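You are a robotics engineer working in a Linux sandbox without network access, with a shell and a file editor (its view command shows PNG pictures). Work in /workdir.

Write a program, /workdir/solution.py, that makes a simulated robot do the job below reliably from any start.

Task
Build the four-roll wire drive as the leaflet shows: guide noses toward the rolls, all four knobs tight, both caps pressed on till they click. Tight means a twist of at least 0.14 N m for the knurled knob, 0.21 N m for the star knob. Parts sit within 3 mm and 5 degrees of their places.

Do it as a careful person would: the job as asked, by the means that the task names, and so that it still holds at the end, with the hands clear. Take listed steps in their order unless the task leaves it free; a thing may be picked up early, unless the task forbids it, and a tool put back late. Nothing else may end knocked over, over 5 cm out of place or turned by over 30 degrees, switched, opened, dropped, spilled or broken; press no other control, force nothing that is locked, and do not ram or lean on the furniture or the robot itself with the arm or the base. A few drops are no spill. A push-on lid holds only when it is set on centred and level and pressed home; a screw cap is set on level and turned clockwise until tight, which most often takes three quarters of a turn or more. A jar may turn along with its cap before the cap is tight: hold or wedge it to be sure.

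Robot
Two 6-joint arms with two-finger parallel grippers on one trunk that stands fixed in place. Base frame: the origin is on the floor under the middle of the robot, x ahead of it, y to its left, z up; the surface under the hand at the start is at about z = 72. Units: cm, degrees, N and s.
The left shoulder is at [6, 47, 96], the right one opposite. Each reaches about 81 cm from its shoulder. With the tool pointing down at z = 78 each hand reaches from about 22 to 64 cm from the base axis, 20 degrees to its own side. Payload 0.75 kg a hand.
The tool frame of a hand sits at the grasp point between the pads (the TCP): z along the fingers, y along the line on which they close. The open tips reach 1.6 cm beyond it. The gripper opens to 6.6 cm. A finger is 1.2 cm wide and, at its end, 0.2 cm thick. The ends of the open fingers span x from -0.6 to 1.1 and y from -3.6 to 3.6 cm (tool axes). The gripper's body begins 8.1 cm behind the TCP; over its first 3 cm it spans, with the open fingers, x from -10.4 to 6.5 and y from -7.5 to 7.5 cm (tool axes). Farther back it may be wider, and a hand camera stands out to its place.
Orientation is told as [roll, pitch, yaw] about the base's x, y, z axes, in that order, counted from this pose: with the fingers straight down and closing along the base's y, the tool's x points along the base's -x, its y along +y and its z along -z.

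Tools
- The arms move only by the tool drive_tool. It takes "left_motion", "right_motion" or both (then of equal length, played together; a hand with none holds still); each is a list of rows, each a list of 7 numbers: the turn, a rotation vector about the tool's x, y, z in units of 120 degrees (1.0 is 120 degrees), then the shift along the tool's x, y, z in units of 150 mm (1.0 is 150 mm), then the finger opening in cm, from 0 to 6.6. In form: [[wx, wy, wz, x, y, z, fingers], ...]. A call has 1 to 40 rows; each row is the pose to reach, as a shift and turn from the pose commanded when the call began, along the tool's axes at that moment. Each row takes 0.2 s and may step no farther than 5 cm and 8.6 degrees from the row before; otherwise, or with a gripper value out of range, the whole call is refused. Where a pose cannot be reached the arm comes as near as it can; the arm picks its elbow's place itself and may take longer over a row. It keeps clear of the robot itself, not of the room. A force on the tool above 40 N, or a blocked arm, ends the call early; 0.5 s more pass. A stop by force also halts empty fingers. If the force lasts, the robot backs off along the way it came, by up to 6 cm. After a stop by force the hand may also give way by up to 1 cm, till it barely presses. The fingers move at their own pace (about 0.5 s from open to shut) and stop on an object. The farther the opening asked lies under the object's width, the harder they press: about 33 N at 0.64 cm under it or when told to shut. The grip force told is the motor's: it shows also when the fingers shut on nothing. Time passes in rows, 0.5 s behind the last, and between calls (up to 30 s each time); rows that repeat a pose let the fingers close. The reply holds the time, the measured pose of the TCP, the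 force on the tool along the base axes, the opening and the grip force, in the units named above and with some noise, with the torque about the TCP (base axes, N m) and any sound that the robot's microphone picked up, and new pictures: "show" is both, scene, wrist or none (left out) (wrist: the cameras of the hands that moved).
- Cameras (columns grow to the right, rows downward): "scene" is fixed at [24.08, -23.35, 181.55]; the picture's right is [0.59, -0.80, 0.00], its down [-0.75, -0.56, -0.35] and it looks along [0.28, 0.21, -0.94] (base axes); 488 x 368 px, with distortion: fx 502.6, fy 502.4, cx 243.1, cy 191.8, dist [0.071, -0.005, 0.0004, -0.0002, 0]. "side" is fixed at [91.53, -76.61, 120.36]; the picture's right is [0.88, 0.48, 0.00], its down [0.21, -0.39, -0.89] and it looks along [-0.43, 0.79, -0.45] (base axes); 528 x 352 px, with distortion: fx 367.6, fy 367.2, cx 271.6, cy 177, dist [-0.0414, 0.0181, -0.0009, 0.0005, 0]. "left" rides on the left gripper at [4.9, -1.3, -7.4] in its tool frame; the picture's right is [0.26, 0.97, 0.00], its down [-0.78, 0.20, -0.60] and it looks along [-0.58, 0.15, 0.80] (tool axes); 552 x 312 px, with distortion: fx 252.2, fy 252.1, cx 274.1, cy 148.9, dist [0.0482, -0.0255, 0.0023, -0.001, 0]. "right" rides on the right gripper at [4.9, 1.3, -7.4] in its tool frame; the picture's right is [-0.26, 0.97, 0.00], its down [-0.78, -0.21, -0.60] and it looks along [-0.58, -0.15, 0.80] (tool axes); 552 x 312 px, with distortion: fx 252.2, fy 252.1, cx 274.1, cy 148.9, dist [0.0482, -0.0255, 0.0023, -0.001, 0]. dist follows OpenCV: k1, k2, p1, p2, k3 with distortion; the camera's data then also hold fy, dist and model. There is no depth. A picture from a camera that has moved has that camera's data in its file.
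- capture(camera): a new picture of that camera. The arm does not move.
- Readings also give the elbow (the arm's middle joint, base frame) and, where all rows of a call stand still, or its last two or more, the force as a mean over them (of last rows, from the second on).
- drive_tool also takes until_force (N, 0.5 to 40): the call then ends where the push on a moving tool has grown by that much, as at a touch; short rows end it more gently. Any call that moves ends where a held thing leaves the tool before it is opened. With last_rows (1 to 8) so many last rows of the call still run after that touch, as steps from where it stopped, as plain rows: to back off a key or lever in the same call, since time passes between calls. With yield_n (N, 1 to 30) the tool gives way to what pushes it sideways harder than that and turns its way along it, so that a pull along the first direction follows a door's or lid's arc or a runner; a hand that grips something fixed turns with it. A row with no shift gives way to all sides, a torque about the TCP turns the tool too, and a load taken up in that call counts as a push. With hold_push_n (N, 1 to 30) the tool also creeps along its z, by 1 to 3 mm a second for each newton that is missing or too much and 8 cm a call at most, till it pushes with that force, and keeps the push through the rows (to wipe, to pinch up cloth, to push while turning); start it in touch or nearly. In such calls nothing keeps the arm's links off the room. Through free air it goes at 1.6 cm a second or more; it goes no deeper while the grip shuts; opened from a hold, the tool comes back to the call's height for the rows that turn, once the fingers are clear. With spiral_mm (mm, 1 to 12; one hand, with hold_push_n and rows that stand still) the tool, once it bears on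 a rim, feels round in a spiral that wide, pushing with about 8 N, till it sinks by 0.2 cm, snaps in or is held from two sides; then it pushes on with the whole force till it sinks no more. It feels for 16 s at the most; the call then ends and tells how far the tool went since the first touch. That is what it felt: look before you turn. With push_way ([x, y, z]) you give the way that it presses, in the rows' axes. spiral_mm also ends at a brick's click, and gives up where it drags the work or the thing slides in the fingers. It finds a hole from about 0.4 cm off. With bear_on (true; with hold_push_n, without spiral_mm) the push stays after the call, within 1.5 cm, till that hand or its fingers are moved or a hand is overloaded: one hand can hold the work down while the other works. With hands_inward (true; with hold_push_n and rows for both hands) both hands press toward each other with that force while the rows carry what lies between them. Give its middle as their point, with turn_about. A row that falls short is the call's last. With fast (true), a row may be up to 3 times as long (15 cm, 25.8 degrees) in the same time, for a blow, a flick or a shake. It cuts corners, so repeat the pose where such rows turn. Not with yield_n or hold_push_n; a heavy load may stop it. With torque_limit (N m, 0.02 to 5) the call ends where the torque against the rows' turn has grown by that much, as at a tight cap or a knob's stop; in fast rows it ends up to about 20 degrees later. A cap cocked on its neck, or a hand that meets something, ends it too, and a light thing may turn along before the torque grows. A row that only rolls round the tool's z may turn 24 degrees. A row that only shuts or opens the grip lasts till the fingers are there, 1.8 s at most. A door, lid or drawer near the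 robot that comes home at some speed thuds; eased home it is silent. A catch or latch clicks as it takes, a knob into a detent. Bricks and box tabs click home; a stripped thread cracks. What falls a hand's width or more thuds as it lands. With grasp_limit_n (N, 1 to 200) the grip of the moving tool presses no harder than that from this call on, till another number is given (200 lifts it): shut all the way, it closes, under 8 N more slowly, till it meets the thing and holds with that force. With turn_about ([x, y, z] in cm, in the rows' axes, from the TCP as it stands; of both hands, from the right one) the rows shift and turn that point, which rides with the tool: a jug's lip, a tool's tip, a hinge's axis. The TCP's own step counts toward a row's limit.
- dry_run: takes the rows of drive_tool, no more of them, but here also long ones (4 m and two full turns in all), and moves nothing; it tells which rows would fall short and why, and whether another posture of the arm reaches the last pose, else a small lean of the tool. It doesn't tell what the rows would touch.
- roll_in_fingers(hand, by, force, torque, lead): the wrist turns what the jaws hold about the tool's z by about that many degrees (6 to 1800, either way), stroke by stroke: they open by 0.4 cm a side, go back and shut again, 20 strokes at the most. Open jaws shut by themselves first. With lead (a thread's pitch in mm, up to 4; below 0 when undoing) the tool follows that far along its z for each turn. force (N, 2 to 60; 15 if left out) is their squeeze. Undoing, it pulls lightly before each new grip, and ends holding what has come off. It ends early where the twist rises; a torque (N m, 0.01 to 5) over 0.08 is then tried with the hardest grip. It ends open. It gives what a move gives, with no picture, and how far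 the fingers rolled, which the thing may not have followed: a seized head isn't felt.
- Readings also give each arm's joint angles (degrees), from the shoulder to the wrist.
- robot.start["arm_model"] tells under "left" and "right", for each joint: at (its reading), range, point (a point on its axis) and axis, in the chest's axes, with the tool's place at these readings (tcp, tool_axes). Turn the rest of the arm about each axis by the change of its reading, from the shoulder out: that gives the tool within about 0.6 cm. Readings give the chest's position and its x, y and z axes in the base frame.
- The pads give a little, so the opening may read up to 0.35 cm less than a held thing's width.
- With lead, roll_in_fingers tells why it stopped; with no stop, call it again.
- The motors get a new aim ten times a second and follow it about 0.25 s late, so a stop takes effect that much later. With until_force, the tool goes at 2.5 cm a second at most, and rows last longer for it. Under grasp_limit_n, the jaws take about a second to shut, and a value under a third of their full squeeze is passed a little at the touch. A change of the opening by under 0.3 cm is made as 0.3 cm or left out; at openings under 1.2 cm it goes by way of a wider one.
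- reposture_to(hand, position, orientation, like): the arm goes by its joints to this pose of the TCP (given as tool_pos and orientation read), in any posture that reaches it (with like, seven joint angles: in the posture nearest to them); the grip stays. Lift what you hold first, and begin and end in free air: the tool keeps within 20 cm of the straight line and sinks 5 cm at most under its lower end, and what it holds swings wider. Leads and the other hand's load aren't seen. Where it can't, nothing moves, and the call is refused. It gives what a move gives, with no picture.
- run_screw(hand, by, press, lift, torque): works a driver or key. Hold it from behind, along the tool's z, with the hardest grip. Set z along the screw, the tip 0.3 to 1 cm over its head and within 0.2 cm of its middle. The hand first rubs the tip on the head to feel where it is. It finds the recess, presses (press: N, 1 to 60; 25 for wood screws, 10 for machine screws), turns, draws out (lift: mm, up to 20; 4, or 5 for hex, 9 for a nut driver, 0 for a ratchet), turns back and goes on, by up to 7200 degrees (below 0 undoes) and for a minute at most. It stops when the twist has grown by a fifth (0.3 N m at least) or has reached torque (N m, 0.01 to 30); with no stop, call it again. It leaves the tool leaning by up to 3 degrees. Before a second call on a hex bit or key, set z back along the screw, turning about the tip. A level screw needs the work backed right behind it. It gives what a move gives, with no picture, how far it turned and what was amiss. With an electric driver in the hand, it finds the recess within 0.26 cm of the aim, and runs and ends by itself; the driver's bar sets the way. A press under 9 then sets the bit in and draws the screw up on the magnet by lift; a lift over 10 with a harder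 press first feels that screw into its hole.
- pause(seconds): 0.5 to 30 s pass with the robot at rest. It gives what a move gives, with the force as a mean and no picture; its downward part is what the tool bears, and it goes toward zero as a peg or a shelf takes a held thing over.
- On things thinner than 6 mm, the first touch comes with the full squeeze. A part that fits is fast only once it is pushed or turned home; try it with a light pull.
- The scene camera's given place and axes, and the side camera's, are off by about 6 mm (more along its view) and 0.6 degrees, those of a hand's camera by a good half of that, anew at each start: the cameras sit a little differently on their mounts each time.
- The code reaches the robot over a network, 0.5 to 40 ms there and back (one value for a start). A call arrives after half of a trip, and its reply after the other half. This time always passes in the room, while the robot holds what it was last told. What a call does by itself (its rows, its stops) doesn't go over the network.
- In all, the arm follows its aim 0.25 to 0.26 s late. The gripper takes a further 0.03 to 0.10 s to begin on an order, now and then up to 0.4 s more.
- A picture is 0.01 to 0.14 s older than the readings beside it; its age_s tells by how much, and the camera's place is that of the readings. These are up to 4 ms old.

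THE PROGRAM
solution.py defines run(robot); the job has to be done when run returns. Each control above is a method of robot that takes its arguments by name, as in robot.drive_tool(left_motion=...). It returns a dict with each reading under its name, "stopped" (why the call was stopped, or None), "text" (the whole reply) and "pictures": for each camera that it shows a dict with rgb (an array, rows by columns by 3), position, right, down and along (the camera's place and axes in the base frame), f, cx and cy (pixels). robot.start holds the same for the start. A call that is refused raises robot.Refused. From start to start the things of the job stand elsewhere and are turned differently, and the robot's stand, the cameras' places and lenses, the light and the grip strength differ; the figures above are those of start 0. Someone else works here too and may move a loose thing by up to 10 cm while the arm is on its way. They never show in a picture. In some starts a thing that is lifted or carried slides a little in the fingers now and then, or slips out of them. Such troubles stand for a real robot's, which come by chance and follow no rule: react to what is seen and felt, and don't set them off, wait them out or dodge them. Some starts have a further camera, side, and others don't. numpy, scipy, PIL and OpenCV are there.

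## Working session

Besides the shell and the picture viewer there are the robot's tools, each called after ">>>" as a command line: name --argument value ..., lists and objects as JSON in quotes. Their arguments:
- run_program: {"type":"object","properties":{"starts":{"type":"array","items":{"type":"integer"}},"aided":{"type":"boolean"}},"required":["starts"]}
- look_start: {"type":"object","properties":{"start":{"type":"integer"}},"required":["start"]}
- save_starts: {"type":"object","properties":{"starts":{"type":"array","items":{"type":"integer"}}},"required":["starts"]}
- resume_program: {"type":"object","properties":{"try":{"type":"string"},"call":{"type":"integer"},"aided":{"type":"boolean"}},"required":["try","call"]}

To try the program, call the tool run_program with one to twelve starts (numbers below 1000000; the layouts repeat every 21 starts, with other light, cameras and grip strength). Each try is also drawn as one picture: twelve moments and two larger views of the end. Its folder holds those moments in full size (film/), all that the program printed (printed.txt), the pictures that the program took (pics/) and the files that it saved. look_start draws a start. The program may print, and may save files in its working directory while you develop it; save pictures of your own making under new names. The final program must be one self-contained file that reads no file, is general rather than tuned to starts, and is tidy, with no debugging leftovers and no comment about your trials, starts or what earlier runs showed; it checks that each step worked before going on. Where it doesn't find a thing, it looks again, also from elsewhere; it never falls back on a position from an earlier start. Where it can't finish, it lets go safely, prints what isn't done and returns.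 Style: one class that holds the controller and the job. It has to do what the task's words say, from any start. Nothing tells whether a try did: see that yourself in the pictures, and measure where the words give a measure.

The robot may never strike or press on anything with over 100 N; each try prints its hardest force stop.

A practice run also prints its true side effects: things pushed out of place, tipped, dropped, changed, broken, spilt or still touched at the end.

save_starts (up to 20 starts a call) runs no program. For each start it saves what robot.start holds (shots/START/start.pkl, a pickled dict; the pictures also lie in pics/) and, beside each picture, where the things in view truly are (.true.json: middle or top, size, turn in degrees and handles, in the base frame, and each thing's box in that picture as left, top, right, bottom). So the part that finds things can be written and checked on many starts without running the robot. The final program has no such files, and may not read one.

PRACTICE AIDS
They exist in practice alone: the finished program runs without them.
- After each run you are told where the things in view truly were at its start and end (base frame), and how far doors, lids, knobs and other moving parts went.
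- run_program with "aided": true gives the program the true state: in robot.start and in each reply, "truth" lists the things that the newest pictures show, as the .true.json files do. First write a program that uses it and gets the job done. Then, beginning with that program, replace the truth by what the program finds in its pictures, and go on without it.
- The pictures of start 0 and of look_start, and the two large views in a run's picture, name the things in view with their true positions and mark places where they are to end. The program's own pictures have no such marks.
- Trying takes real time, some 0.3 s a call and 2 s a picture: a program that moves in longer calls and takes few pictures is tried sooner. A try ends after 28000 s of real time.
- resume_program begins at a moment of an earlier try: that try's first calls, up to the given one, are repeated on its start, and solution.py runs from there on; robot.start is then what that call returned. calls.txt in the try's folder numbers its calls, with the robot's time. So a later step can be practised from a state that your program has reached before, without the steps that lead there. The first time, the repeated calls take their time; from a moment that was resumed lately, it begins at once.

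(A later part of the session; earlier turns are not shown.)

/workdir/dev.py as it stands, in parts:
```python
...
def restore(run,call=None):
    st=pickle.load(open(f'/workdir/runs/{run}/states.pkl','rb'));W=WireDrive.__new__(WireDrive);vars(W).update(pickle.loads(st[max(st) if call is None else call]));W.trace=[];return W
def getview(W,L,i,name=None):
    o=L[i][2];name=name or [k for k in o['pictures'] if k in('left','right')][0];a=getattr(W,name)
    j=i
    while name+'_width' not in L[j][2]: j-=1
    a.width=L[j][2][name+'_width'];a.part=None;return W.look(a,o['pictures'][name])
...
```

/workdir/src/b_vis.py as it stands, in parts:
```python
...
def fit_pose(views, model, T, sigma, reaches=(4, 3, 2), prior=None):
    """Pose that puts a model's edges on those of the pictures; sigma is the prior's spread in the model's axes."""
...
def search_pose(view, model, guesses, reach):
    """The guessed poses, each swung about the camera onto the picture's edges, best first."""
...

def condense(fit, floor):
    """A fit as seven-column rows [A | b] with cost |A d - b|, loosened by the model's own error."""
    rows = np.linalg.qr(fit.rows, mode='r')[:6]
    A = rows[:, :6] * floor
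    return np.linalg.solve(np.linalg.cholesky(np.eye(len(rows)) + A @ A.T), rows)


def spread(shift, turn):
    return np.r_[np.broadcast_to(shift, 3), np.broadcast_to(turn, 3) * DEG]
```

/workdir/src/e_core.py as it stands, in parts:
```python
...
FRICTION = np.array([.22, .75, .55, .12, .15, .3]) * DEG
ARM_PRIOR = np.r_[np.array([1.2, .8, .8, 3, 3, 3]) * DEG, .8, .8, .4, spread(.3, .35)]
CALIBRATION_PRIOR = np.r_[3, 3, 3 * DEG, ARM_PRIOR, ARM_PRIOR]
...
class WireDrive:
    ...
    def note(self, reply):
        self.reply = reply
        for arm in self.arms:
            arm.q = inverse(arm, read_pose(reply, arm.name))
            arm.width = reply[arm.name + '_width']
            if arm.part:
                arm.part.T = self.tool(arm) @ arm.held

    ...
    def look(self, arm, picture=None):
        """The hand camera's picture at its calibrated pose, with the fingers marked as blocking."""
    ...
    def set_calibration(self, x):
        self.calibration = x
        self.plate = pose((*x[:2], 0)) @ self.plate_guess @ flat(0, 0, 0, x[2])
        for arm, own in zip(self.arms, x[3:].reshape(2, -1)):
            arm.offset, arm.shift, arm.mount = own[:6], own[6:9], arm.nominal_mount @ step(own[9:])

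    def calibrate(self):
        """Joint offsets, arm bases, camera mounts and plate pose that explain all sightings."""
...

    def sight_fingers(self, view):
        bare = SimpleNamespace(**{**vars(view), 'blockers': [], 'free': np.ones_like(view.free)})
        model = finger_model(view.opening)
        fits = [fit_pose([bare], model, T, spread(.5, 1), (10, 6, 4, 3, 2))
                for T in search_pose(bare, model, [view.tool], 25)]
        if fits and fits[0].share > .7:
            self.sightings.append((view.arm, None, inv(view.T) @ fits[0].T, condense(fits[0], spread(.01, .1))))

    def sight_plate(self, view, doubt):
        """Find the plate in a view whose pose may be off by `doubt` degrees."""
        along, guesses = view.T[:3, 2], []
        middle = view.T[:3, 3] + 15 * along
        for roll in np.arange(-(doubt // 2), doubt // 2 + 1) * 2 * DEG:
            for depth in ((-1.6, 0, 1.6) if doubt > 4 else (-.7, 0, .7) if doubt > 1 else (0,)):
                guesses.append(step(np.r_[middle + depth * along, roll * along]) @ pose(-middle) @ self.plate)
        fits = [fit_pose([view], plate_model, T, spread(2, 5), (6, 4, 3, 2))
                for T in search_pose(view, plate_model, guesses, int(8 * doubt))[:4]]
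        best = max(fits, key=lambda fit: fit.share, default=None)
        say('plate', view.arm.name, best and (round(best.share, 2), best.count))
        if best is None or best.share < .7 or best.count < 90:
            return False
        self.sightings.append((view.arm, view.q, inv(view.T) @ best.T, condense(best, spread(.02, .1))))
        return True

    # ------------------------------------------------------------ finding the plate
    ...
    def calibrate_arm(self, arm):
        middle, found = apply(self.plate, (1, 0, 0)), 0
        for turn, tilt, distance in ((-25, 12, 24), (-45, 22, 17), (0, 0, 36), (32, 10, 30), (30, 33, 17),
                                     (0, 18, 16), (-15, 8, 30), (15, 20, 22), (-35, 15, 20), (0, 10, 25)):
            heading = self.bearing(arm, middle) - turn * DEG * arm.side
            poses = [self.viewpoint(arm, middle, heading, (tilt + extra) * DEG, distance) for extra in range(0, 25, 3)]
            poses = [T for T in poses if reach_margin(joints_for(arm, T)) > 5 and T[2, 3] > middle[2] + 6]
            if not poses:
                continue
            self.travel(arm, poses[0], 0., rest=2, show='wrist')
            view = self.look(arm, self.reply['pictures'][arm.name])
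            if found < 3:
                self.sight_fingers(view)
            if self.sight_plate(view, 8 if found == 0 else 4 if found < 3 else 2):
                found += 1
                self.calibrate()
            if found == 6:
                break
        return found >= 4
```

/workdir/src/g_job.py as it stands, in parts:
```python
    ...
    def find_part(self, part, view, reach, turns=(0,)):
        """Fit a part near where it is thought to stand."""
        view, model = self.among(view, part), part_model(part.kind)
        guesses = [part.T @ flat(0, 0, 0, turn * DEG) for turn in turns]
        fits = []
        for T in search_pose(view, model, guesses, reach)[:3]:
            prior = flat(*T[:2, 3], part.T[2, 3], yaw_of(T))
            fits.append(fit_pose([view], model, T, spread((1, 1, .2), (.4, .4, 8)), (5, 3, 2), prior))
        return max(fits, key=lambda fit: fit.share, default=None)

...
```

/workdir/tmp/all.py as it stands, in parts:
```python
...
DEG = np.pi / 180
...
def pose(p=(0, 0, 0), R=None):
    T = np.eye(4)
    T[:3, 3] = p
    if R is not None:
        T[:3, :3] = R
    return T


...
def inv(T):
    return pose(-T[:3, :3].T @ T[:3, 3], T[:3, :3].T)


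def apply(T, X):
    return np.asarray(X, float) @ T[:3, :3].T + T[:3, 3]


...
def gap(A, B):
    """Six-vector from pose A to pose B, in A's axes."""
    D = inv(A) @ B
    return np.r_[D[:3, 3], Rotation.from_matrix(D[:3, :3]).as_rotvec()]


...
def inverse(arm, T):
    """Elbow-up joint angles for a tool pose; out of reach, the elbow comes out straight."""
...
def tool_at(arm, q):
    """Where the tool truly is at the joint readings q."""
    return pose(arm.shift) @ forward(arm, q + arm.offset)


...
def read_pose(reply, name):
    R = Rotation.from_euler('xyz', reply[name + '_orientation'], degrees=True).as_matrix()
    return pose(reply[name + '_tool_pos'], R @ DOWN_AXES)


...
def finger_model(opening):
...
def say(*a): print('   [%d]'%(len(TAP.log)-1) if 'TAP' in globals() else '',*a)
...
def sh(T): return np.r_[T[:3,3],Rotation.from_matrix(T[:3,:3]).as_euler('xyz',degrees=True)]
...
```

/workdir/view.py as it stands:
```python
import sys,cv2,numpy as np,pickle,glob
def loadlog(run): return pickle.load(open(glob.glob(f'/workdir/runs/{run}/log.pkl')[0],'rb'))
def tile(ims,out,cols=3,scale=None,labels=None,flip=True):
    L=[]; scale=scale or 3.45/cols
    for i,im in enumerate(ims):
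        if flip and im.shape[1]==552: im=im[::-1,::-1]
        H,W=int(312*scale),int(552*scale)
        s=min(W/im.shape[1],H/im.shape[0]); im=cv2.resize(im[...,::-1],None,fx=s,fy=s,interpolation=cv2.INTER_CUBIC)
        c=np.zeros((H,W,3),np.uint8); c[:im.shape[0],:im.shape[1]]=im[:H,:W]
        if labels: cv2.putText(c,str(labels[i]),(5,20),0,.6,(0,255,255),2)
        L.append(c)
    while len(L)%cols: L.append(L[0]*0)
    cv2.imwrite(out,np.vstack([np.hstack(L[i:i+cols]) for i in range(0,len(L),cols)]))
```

View /workdir/tmp/a.png

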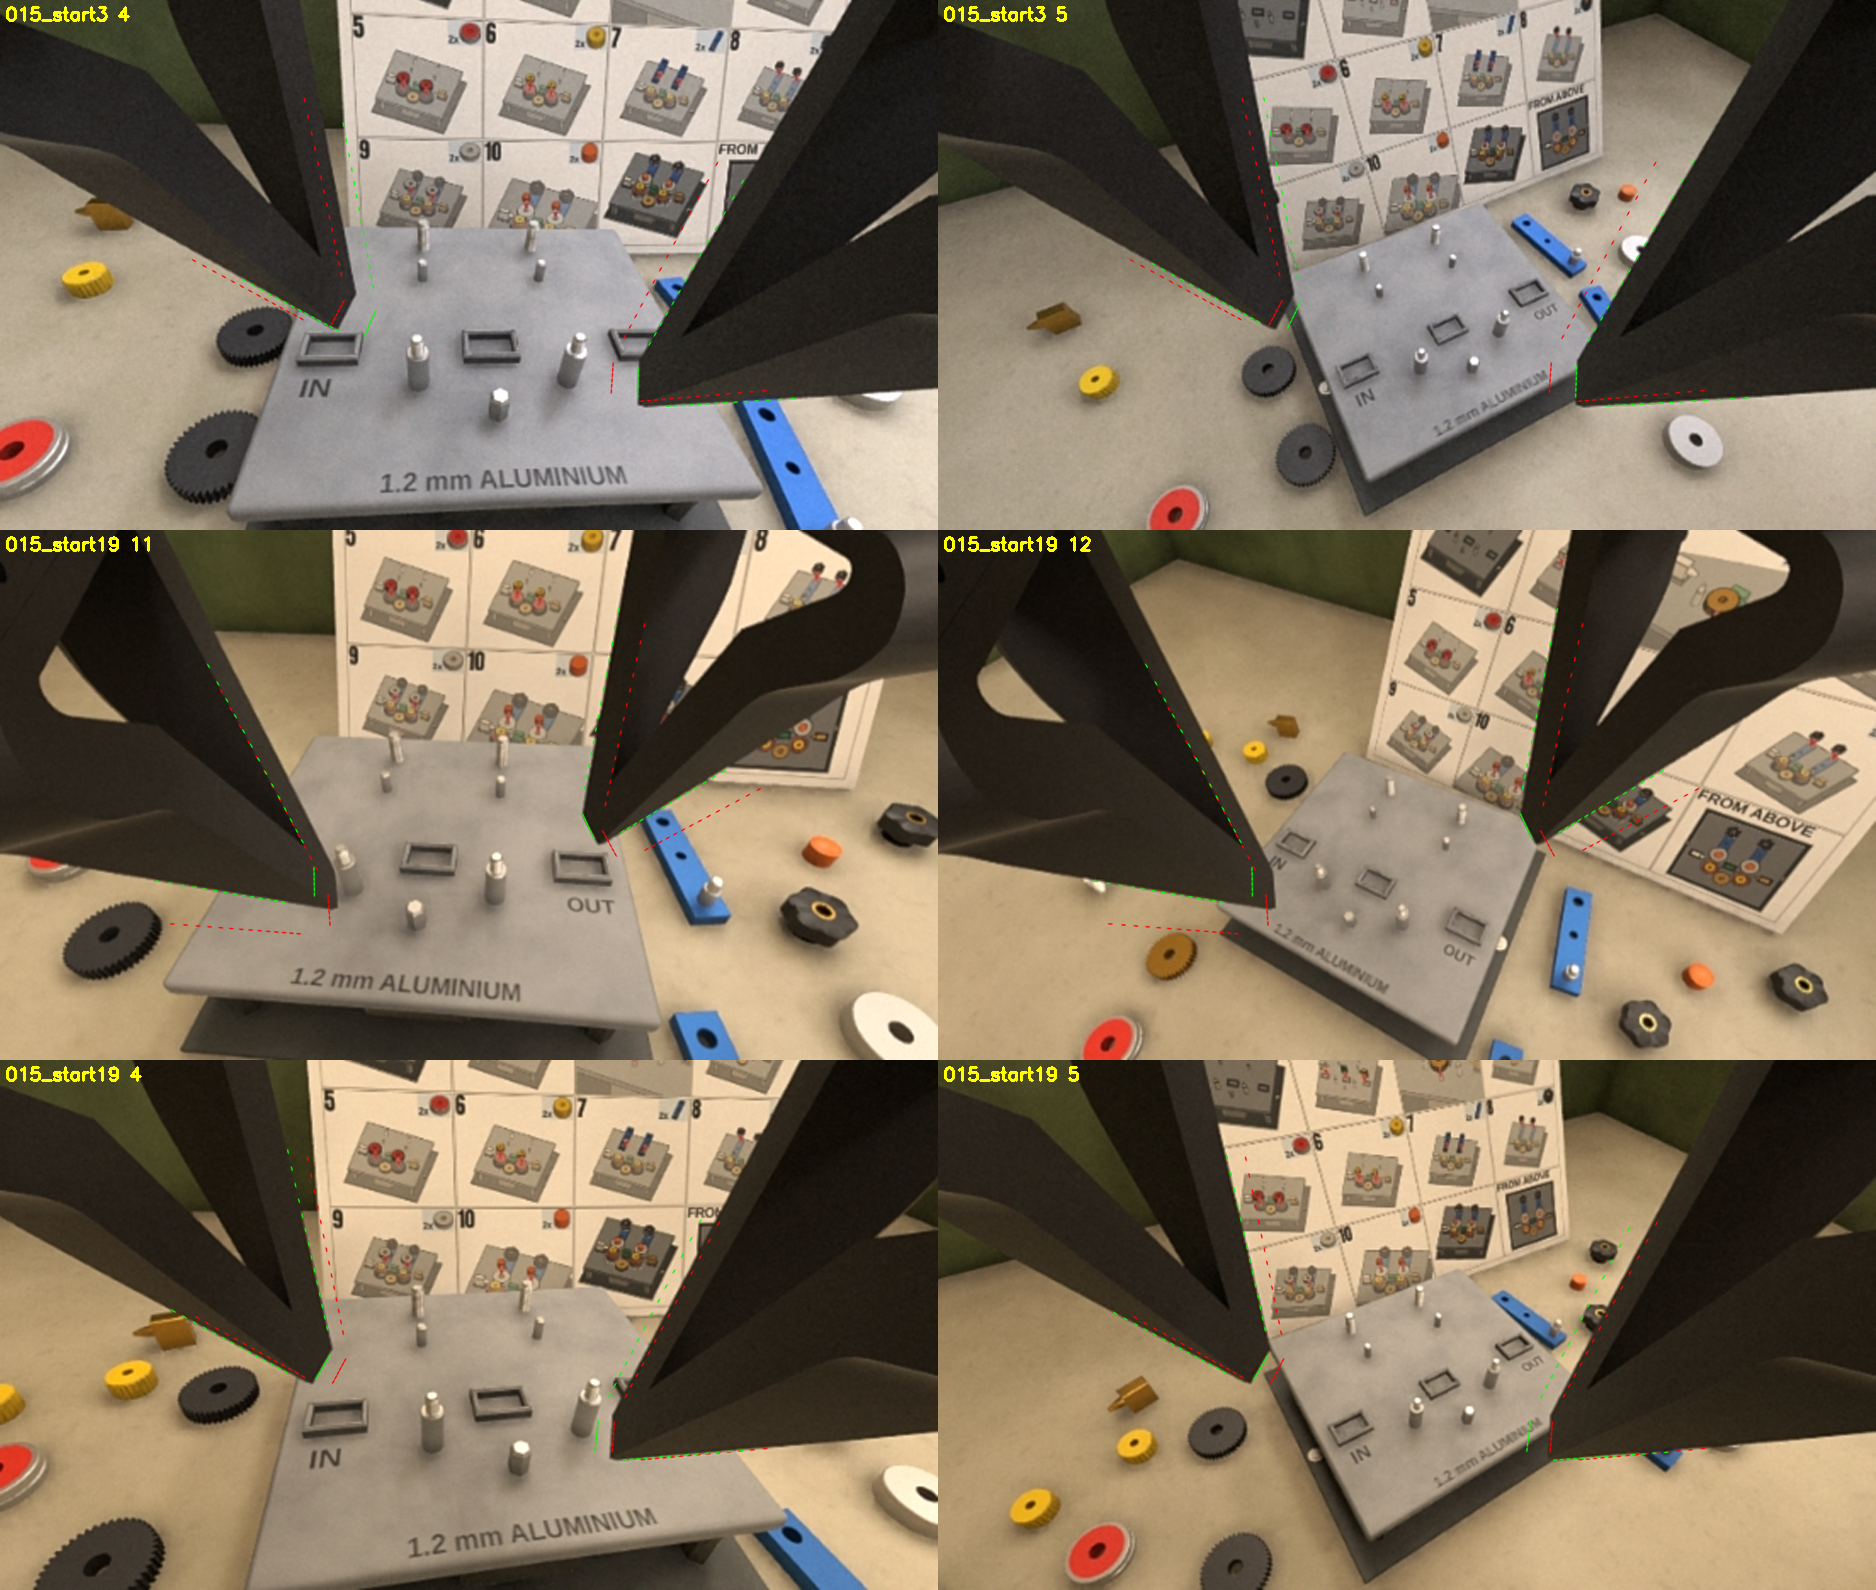

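```bash
cd /workdir && python - <<'EOF'
s=open('src/e_core.py').read()
old=s[s.index("    def sight_fingers("):s.index("    def sight_plate(")]
s=s.replace(old,'''    def sight_fingers(self, views):
        """Find the open fingers in the brightest pixels of several views, in which they alone stay dark."""
        arm, model = views[0].arm, finger_model(views[0].opening)
        view = SimpleNamespace(**{**vars(views[0]), 'T': arm.mount, 'blockers': [], 'free': np.ones_like(views[0].free),
                                  'light': np.max([v.light for v in views], 0),
                                  'rgb': np.max([v.rgb for v in views], 0)})
        vars(view).pop('field', None)
        guesses = [pose(arm.mount[:3, 2] * depth) for depth in np.arange(-1.4, 1.5, .2)]
        fit = best_fit([fit_pose([view], model, T, spread(.5, .6), (6, 4, 3, 2))
                        for T in search_pose(view, model, guesses, 30)[:4]])
        say('fingers', fit.share, sh(fit.T))
        if fit.share > .8:
            self.sightings.append((arm, None, inv(view.T) @ fit.T, condense(fit, np.diag(spread(.01, .1)))))
            self.calibrate()

''')
s=s.replace('''        fits = [fit_pose([view], plate_model, T, spread(2, 5), (6, 4, 3, 2))
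                for T in search_pose(view, plate_model, guesses, int(8 * doubt))[:4]]
        best = max(fits, key=lambda fit: fit.share, default=None)
        say('plate', view.arm.name, best and (round(best.share, 2), best.count))
        if best is None or best.share < .7 or best.count < 90:
            return False
        self.sightings.append((view.arm, view.q, inv(view.T) @ best.T, condense(best, spread(.02, .1))))
        return True
''','''        fit = best_fit([fit_pose([view], plate_model, T, spread(2, 5), (6, 4, 3, 2))
                        for T in search_pose(view, plate_model, guesses, int(8 * doubt))[:4]])
        say('plate', view.arm.name, round(fit.share, 2), fit.count)
        if fit.share < .7 or fit.count < 90:
            return False
        eye = apply(inv(fit.T), view.T[:3, 3])
        errors = np.c_[np.diag(spread(.02, .1)), np.r_[eye * np.linalg.norm(eye) * 2e-4, 0, 0, 0]]
        self.sightings.append((view.arm, view.q, inv(view.T) @ fit.T, condense(fit, errors)))
        self.calibrate()
        return True
''')
s=s.replace("middle, found = apply(self.plate, (1, 0, 0)), 0","middle, found, views = apply(self.plate, (1, 0, 0)), 0, []")
s=s.replace('''            view = self.look(arm, self.reply['pictures'][arm.name])
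            if found < 3:
                self.sight_fingers(view)
            if self.sight_plate(view, 8 if found == 0 else 4 if found < 3 else 2):
                found += 1
                self.calibrate()
            if found == 6:
                break
        return found >= 4''','''            views.append(self.look(arm, self.reply['pictures'][arm.name]))
            found += self.sight_plate(views[-1], 8 if found == 0 else 4 if found < 3 else 2)
            if found == 6:
                break
        self.sight_fingers(views)
        return found >= 4''')
s=s.replace("spread(.3, .35)]","spread((.3, .3, .6), .35)]")
open('src/e_core.py','w').write(s)
s=open('src/b_vis.py').read()
s=s.replace('''def condense(fit, floor):
    """A fit as seven-column rows [A | b] with cost |A d - b|, loosened by the model's own error."""
    rows = np.linalg.qr(fit.rows, mode='r')[:6]
    A = rows[:, :6] * floor''','''def best_fit(fits):
    return max(fits, key=lambda fit: fit.share, default=SimpleNamespace(T=np.eye(4), share=0., count=0))


def condense(fit, errors):
    """A fit as seven-column rows [A | b] with cost |A d - b|, loosened by the model's own errors (columns)."""
    rows = np.linalg.qr(fit.rows, mode='r')[:6]
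    A = rows[:, :6] @ errors''')
open('src/b_vis.py','w').write(s)
s=open('src/g_job.py').read()
s=s.replace("return max(fits, key=lambda fit: fit.share, default=None)","return best_fit(fits)")
open('src/g_job.py','w').write(s)
EOF
cat > t37.py <<'EOF'
import sys
from dev import *
def recal(run):
    L=loadlog(run);W0=restore(run);W=WireDrive(SimpleNamespace(start=L[0][2]));W.plate_guess=W0.plate_guess;W.set_calibration(W.calibration)
    for a,calls in ((W.left,range(4,10)),(W.right,range(11,17))):
        vs=[]
        for k,i in enumerate(calls):
            W.note(L[i][2]);vs.append(getview(W,L,i));W.sight_plate(vs[-1],8 if k==0 else 4 if k<3 else 2)
        m=a.mount.copy();W.sight_fingers(vs);print('mount change',sh(inv(m)@a.mount))
    return W,L
if __name__=='__main__':
  for run in sys.argv[1:]:
    print(run);W,L=recal(run)
    for a,x in zip(W.arms,W.calibration[3:].reshape(2,-1)): print(a.name,x[:6]/DEG,x[6:9],x[9:12],x[12:]/DEG)
    out=[]
    for arm,q,seen,rows in W.sightings:
        e=inv(arm.mount)
        if q is not None: e=e@inv(tool_at(arm,q))@W.plate
        g=gap(seen,e);r=rows[:,:6]@g-rows[:,6];out.append('%.0f'%(r@r))
    print(out,sh(W.plate))
EOF
python t37.py 015_start3 015_start19 015_start2 010_start1 | grep -v ' plate '; python vw.py 015_start2 56 57 66 68 89 90 97 98 -z
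```

```text
015_start3
 fingers 0.9857142857142858 [ 0.03 -0.15 -0.02 -0.18 -0.22  0.34]
mount change [ 0.12  0.06  0.06  0.12  0.09 -0.31]
 fingers 0.9857142857142858 [ 0.05 -0.14 -0.02  0.28 -0.20  0.57]
mount change [ 0.14  0.00  0.03  0.03  0.09 -0.37]
left [-0.20  0.13 -0.60  1.15 -1.40  2.25] [-0.25  0.08 -0.26] [ 0.34 -0.06  0.48] [ 0.09  0.25 -0.20]
right [-0.78  0.16 -0.11  2.78 -1.51  4.71] [ 0.23 -0.10  0.08] [ 0.19 -0.21 -0.04] [ 0.21  0.37 -0.10]
['1', '9', '4', '1', '4', '0', '1', '2', '2', '2', '1', '1', '2', '5'] [54.53  5.85 77.42  0.00  0.00  0.27]
015_start19
 fingers 0.9857142857142858 [ 0.11  0.13  0.09 -0.31 -0.02  0.11]
mount change [-0.19  0.12 -0.03  0.06  0.24 -0.12]
 fingers 0.9857142857142858 [-0.04 -0.00  0.02  0.24 -0.27 -0.06]
mount change [ 0.01 -0.02 -0.03 -0.01 -0.07  0.13]
left [-0.73 -0.02  0.20  1.95 -2.11  2.00] [-0.39 -0.11 -0.26] [-0.30 -0.13  0.52] [0.24 0.54 0.15]
right [-0.61  0.09 -0.31  0.32  2.72 -4.35] [ 0.40  0.15 -0.19] [-0.17 -0.33 -1.07] [-0.27 -0.10  0.07]
['3', '12', '2', '2', '2', '2', '5', '2', '9', '1', '2', '1', '1', '3'] [54.00 -4.64 77.42  0.00  0.00 -0.15]
015_start2
 fingers 0.9857142857142858 [ 0.01 -0.06  0.07 -0.30 -0.10  0.02]
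mount change [ 0.05  0.07 -0.04  0.04 -0.00 -0.12]
 fingers 0.9857142857142858 [ 0.03  0.06 -0.03  0.06 -0.08  0.36]
mount change [-0.09  0.02  0.05  0.06  0.23 -0.23]
left [ 0.07 -0.33  0.21 -1.80 -1.75 -0.29] [-0.05  0.09 -0.22] [-0.16 -0.18 -0.02] [-0.17  0.23  0.08]
right [-0.14  0.01 -0.01 -0.66  0.65 -1.94] [ 0.01 -0.09 -0.09] [ 0.19 -0.01  0.05] [-0.04  0.47 -0.14]
['3', '6', '7', '6', '1', '1', '2', '1', '11', '2', '1', '3', '2', '0'] [54.11 -4.97 77.42  0.00  0.00 -0.28]
010_start1
 fingers 0.9857142857142858 [ 0.07 -0.02  0.10 -0.04  0.05  0.23]
mount change [-0.01  0.12 -0.04  0.06  0.11 -0.17]
 fingers 0.9857142857142858 [-0.03  0.10 -0.10  0.05  0.03 -0.25]
mount change [-0.10 -0.06  0.08  0.01 -0.04  0.22]
left [ 0.33  0.42 -0.99 -2.69 -2.62 -3.71] [-0.28  0.34 -0.16] [ 0.23  0.30 -0.10] [-0.01  0.41 -0.05]
right [-1.28 -0.11 -0.05  2.75  0.57  0.00] [ 0.31 -0.31 -0.03] [-0.05  0.20  0.38] [-0.17  0.12  0.34]
['2', '18', '3', '5', '3', '2', '0', '2', '17', '5', '2', '3', '3', '0'] [54.56 -5.01 77.42  0.00  0.00 -0.43]
```

View /workdir/tmp/a.png

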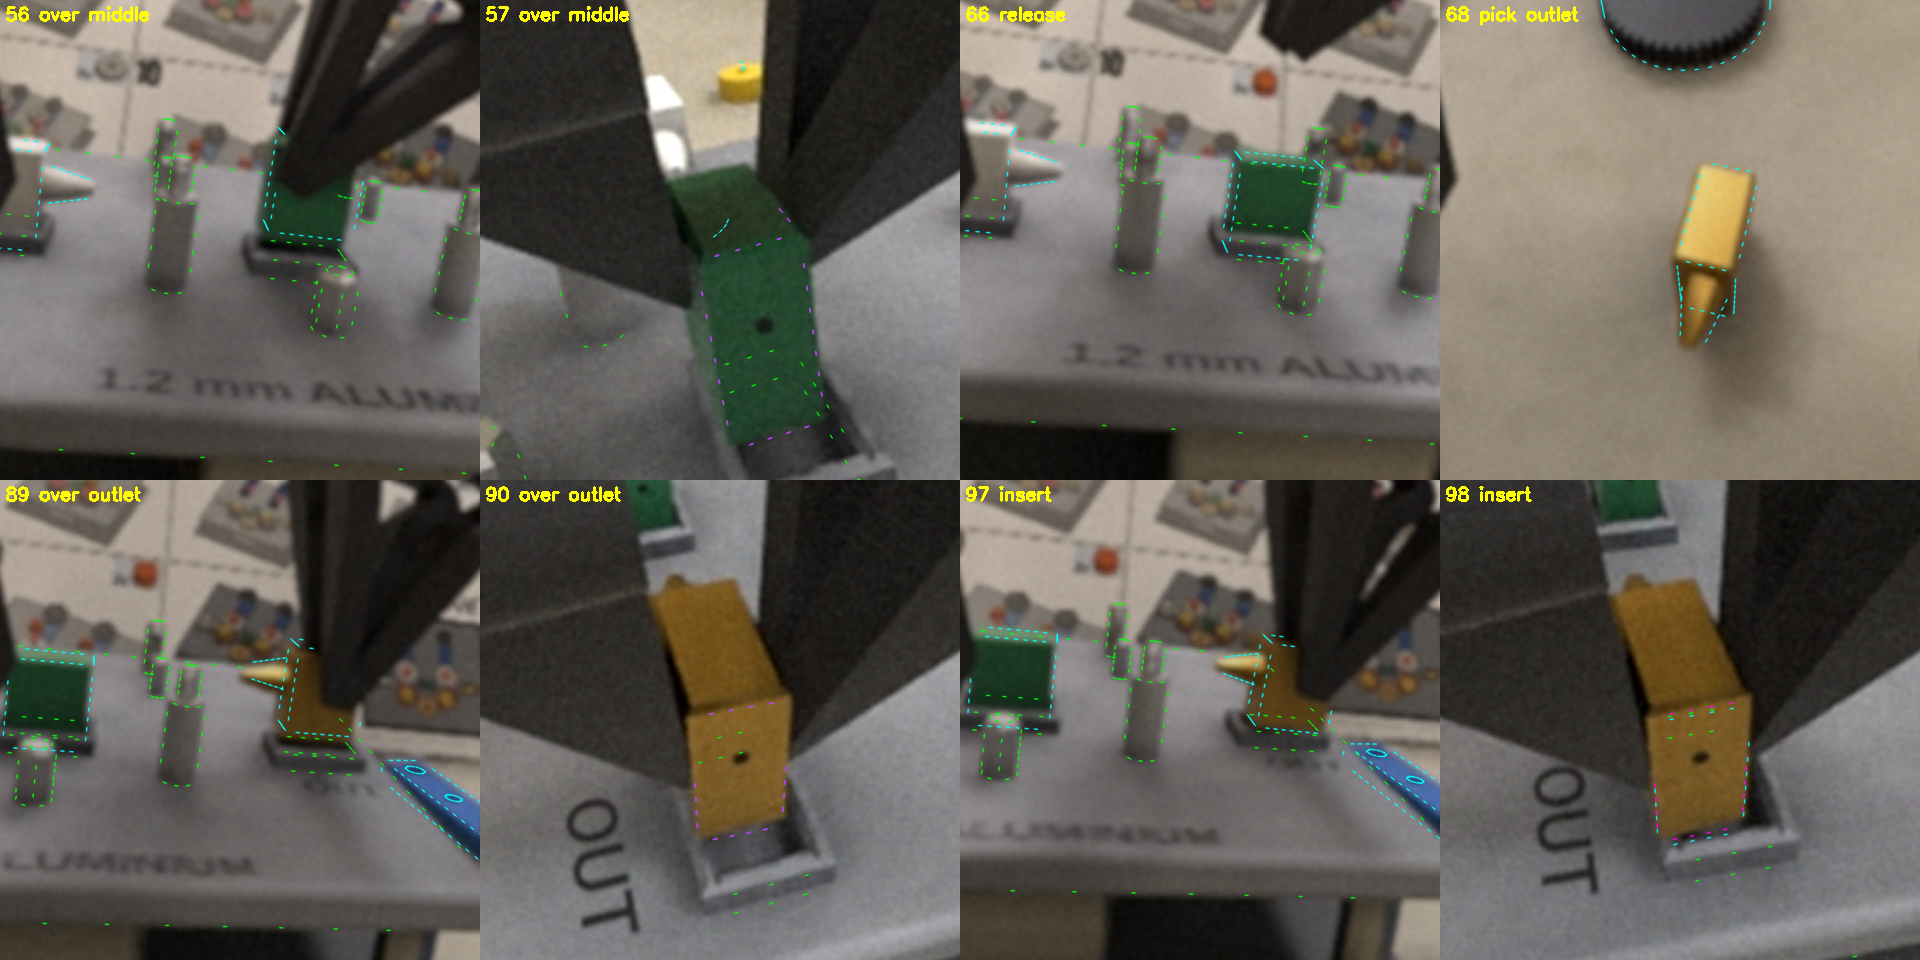

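```bash
cd /workdir && for r in 005_start12 006_start12 008_start1 009_start1; do echo "=== $r"; sed -n '/^def experiment/,$p' runs/$r/solution.py | cut -c1-260 | grep -v '^STATE' | head -40; done; tail -40 runs/009_start1/printed.txt | cut -c1-200; sed -n '/^def run/,$p' runs/006_start12/solution.py | cut -c1-220 | head -50
```

```text
=== 005_start12
=== 006_start12
=== 008_start1
def experiment(R,W):
    print(R.start.keys())
    a=W.right
    T=pose((52,-8,85),hand_axes(40*DEG,20*DEG));W.travel(a,T)
    c=a.command.copy()
    for j,s,n in ((4,.1,12),(5,.15,12),(3,.15,12),(0,.07,14),(2,.15,14),(1,.15,16)):
        for sg in (1,-1):
            for i in range(n):
                c=c.copy();c[j]+=sg*s*DEG;W.stage=(j,sg);W.send(a,[c])
    R.mark('end')

=== 009_start1
def experiment(R,W):
    a=W.right
    T=pose((52,-8,85),hand_axes(40*DEG,20*DEG));W.travel(a,T)
    c=a.command.copy()
    for i in range(14): W.stage='zero';W.send(a,[c])
    for i in range(8): W.stage='pause';W.note(R.pause(seconds=.5))
    for i in range(10): W.stage='zero5';W.send(a,[c]*5)
    for i in range(14): c=c.copy();c[0]+=.05*DEG*(-1)**i;W.stage='waist';W.send(a,[c])
    for i in range(12):
        W.stage='back';d=np.array([0,-2,-1,0,3,0])*DEG;W.send(a,[c+d*t for t in (1,1,1,.8,.6,.4,.25,.12,.05,0,0)])
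    for i in range(12):
        W.stage='dither';d=np.array([0,0,0,1,1,1.])*DEG;W.send(a,[c+d*t for t in (1,1,-.8,-.8,.6,.6,-.45,-.45,.3,.3,-.15,-.15,0)])
    R.mark('end')

== mark 71 end t 194.8
def run(robot):
    x=X(robot)
    x.go('left',[30,28,100],ori(-30,0),say=False)
    x.go('right',[30,-28,100],ori(30,0),say=False)
    for h,sg in (('right',1),('left',-1)):
        x.go(h,[27,-sg*36,84],ori(sg*10,0),say=False)
        for g in (6.6,5.5,4.5,3.5,2.5,1.5,.8,0,6.6):
            x.go(h,x.cmd[h][0],g=g,hold=4,show='wrist',say=False)
        x.go(h,[30,-sg*28,100],ori(sg*30,0),say=False)
    if abs(robot.start['left_tool_pos'][0]-31.33)<.1:
        x.go('right',[31,-12,84],ori(70,35))
        for psi in (0,-45,-90,-135):
            for g in (6.6,2):
                x.go('left',[36,2,79],ori(psi,0),g=g,hold=3)
                x.call('capture',camera='right');x.call('capture',camera='side')
        x.go('right',[31,-16,88],ori(70,50))
        for psi in (-90,0):
            x.go('left',[36,2,82],ori(psi,0),g=4,hold=3);x.call('capture',camera='right')
        x.go('left',[30,28,100],ori(-30,0),g=6.6)
        x.go('right',[31,-16,90],ori(50,10))
        for p,psi,th in (([56,-23,79],0,10),([56,-23,79],50,20),([57,-25,78],70,35),([62,-28,77],20,30),([61,-29,76],40,45),([48,-23,77],30,0),([47,-29,76],20,20)):
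            x.go('right',p,ori(psi,th),hold=2,show='wrist')
        x.go('right',[40,-28,95],ori(30,0))
        for p,psi,th in (([50,32,80],-10,0),([50,32,78],-10,35),([60,22,79],-10,15),([60,23,78],-40,35),([65,23,79],-10,35),([36,16,77],-40,0),([35,17,76],-40,30),([52,18,77],-30,25)):
            x.go('left',p,ori(psi,th),hold=2,show='wrist')
    x.save()
```

```bash
cd /workdir && cat > t38.py <<'EOF'
from dev import *
np.set_printoptions(precision=2,suppress=True,linewidth=200)
L=loadlog('009_start1');W=WireDrive(SimpleNamespace(start=L[0][2]));a=W.right
q0=None
for i,l in enumerate(L[1:],1):
    T=read_pose(l[2],'right');q=inverse(a,T)
    if q0 is None: q0,T0=q,T
    print(i,l[3]['note'],(q-q0)/DEG,(T[:3,3]-T0[:3,3])*10)
EOF
python t38.py
```

```text
Traceback (most recent call last):
  File "/workdir/t38.py", line 3, in <module>
    L=loadlog('009_start1');W=WireDrive(SimpleNamespace(start=L[0][2]));a=W.right
                              ~~~~~~~~~^^^^^^^^^^^^^^^^^^^^^^^^^^^^^^^^
  File "/workdir/tmp/all.py", line 564, in __init__
    self.arms = [self.describe_arm(start, name, side) for name, side in (('left', 1), ('right', -1))]
                 ~~~~~~~~~~~~~~~~~^^^^^^^^^^^^^^^^^^^
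  File "/workdir/tmp/all.py", line 583, in describe_arm
    arm.mount = arm.nominal_mount = inv(tool) @ make_view(start['pictures'][name]).T
                                                          ~~~~~~~~~~~~~~~~~^^^^^^
KeyError: 'left'
```

```bash
cd /workdir && sed -i "s/W=WireDrive(SimpleNamespace(start=L\[0\]\[2\]))/W=restore('010_start1')/" t38.py && python t38.py
```

```text
1  [0.00 0.00 0.00 0.00 0.00 0.00] [0.00 0.00 0.00]
2 zero [ 0.01 -0.00 -0.01 -0.01 -0.08  0.02] [0.20 0.30 0.20]
3 zero [ 0.01  0.09 -0.15  0.03 -0.15 -0.10] [0.60 0.90 0.10]
4 zero [ 0.02  0.11 -0.18  0.03 -0.13 -0.09] [0.60 1.00 0.10]
5 zero [ 0.02  0.11 -0.18  0.03 -0.13 -0.09] [0.60 1.00 0.10]
6 zero [ 0.03  0.12 -0.21  0.03 -0.12 -0.08] [0.60 1.10 0.10]
7 zero [ 0.04  0.14 -0.23  0.02 -0.11 -0.07] [0.60 1.20 0.10]
8 zero [ 0.05  0.15 -0.26  0.02 -0.09 -0.06] [0.60 1.30 0.10]
9 zero [ 0.05  0.18 -0.28  0.02 -0.09 -0.05] [0.60 1.40 0.00]
10 zero [ 0.07  0.16 -0.29  0.01 -0.07 -0.03] [0.50 1.50 0.20]
11 zero [ 0.06  0.16 -0.29  0.06 -0.07 -0.17] [0.50 1.50 0.20]
12 zero [ 0.06  0.17 -0.32  0.06 -0.06 -0.16] [0.50 1.60 0.20]
13 zero [ 0.07  0.19 -0.34  0.06 -0.05 -0.16] [0.50 1.70 0.20]
14 zero [ 0.08  0.21 -0.37  0.05 -0.05 -0.15] [0.50 1.80 0.10]
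15 zero [ 0.08  0.21 -0.37  0.05 -0.05 -0.15] [0.50 1.80 0.10]
16 pause [ 0.09  0.16 -0.25  0.04 -0.21 -0.13] [0.50 1.90 0.10]
17 pause [ 0.13  0.19 -0.28 -0.11 -0.21  0.01] [0.50 2.00 0.00]
18 pause [ 0.15  0.17 -0.20 -0.12 -0.26  0.03] [ 0.30  2.00 -0.20]
19 pause [ 0.15  0.18 -0.20 -0.12 -0.28  0.03] [ 0.30  2.00 -0.30]
20 pause [ 0.14  0.19 -0.22 -0.07 -0.27 -0.10] [ 0.30  2.10 -0.30]
21 pause [ 0.15  0.21 -0.24 -0.07 -0.27 -0.09] [ 0.30  2.20 -0.40]
22 pause [ 0.16  0.21 -0.24 -0.08 -0.27 -0.07] [ 0.20  2.30 -0.40]
23 pause [ 0.16  0.22 -0.24 -0.08 -0.29 -0.07] [ 0.20  2.30 -0.50]
24 zero5 [ 0.17  0.23 -0.26 -0.08 -0.27 -0.06] [ 0.20  2.40 -0.50]
25 zero5 [ 0.18  0.26 -0.29 -0.09 -0.27 -0.05] [ 0.20  2.50 -0.60]
26 zero5 [ 0.18  0.29 -0.34 -0.08 -0.26 -0.05] [ 0.30  2.60 -0.70]
27 zero5 [ 0.17  0.30 -0.33 -0.03 -0.28 -0.19] [ 0.30  2.60 -0.80]
28 zero5 [ 0.18  0.30 -0.33 -0.04 -0.28 -0.17] [ 0.20  2.70 -0.80]
29 zero5 [ 0.19  0.32 -0.35 -0.04 -0.28 -0.16] [ 0.20  2.80 -0.90]
30 zero5 [ 0.19  0.33 -0.34 -0.05 -0.29 -0.16] [ 0.20  2.80 -1.00]
31 zero5 [ 0.21  0.40 -0.48 -0.05 -0.13 -0.15] [ 0.10  2.90 -1.10]
32 zero5 [ 0.21  0.40 -0.48 -0.05 -0.13 -0.15] [ 0.10  2.90 -1.10]
33 zero5 [ 0.21  0.42 -0.50 -0.05 -0.12 -0.14] [ 0.10  3.00 -1.20]
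34 waist [ 0.21  0.42 -0.50 -0.05 -0.12 -0.14] [ 0.10  3.00 -1.20]
35 waist [ 0.22  0.40 -0.47 -0.05 -0.14 -0.13] [ 0.00  3.00 -1.20]
36 waist [ 0.21  0.40 -0.47 -0.00 -0.15 -0.27] [ 0.00  3.00 -1.20]
37 waist [ 0.22  0.40 -0.45 -0.00 -0.06 -0.26] [-0.30  2.80 -1.40]
38 waist [ 0.22  0.39 -0.46 -0.00 -0.04 -0.26] [-0.30  2.80 -1.20]
39 waist [ 0.22  0.39 -0.49 -0.01 -0.01 -0.26] [-0.30  2.90 -1.10]
40 waist [ 0.22  0.40 -0.53 -0.00  0.02 -0.27] [-0.20  2.90 -1.00]
41 waist [ 0.22  0.42 -0.56 -0.00  0.03 -0.26] [-0.20  3.00 -1.00]
42 waist [ 0.22  0.42 -0.56 -0.00  0.03 -0.26] [-0.20  3.00 -1.00]
43 waist [ 0.22  0.42 -0.56 -0.00  0.03 -0.26] [-0.20  3.00 -1.00]
44 waist [ 0.23  0.43 -0.59 -0.01  0.05 -0.25] [-0.20  3.10 -1.00]
45 waist [ 0.22  0.45 -0.62 -0.00  0.06 -0.26] [-0.10  3.10 -1.00]
46 waist [ 0.22  0.45 -0.62 -0.00  0.06 -0.26] [-0.10  3.10 -1.00]
47 waist [ 0.22  0.45 -0.62 -0.00  0.06 -0.26] [-0.10  3.10 -1.00]
48 back [ 0.25  0.05 -0.92 -0.09  0.17 -0.27] [1.30 4.50 5.00]
49 back [ 0.25  0.02 -0.95 -0.04  0.11 -0.40] [1.50 4.80 5.50]
50 back [ 0.26  0.06 -0.96 -0.05  0.09 -0.38] [1.50 4.90 5.20]
51 back [ 0.26 -0.08 -1.05 -0.04  0.22 -0.39] [1.70 5.10 7.10]
52 back [ 0.25 -0.14 -0.57 -0.05 -0.10 -0.39] [0.90 4.20 5.10]
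53 back [ 0.27 -0.05 -1.02 -0.05  0.17 -0.37] [1.60 5.20 6.70]
54 back [ 0.27 -0.06 -0.95 -0.05  0.10 -0.37] [1.50 5.10 6.40]
55 back [ 0.26 -0.03 -0.93 -0.05  0.25 -0.39] [1.10 4.60 5.80]
56 back [ 0.27  0.06 -0.99 -0.01  0.12 -0.50] [1.40 5.10 5.40]
57 back [ 0.27  0.05 -1.08 -0.00  0.22 -0.50] [1.50 5.20 5.90]
58 back [ 0.27  0.03 -0.89 -0.01  0.04 -0.48] [1.20 5.00 5.10]
59 back [ 0.28 -0.03 -0.78 -0.02 -0.10 -0.47] [1.20 5.10 5.30]
60 dither [ 0.25  0.24 -0.60  0.30  0.44 -0.81] [-1.50  3.30  0.60]
61 dither [ 0.28  0.43 -0.87  0.02  0.22 -0.32] [0.00 4.10 0.50]
62 dither [ 0.27  0.46 -0.91 -0.05  0.33 -0.38] [0.10 3.70 0.30]
63 dither [ 0.26  0.46 -0.65  0.20  0.38 -0.55] [-1.40  3.20 -1.30]
64 dither [ 0.25  0.46 -0.61  0.21  0.22 -0.85] [-1.10  3.30 -1.40]
65 dither [ 0.23  0.48 -0.30 -0.13  0.09 -0.73] [-1.20  1.70 -3.30]
66 dither [ 0.25  0.43 -0.41 -0.05  0.26 -0.68] [-1.40  2.10 -2.30]
67 dither [ 0.23  0.52 -0.65  0.04  0.01 -0.65] [-0.10  3.40 -1.50]
68 dither [ 0.27  0.53 -0.67  0.20 -0.28 -0.80] [ 0.10  4.70 -1.10]
69 dither [ 0.24  0.58 -0.76  0.30 -0.25 -0.80] [ 0.30  4.80 -1.20]
70 dither [ 0.25  0.63 -1.13  0.13  0.48 -0.62] [ 0.10  4.10 -0.30]
71 dither [ 0.23  0.56 -0.64  0.26  0.36 -0.72] [-1.40  2.90 -2.40]
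```

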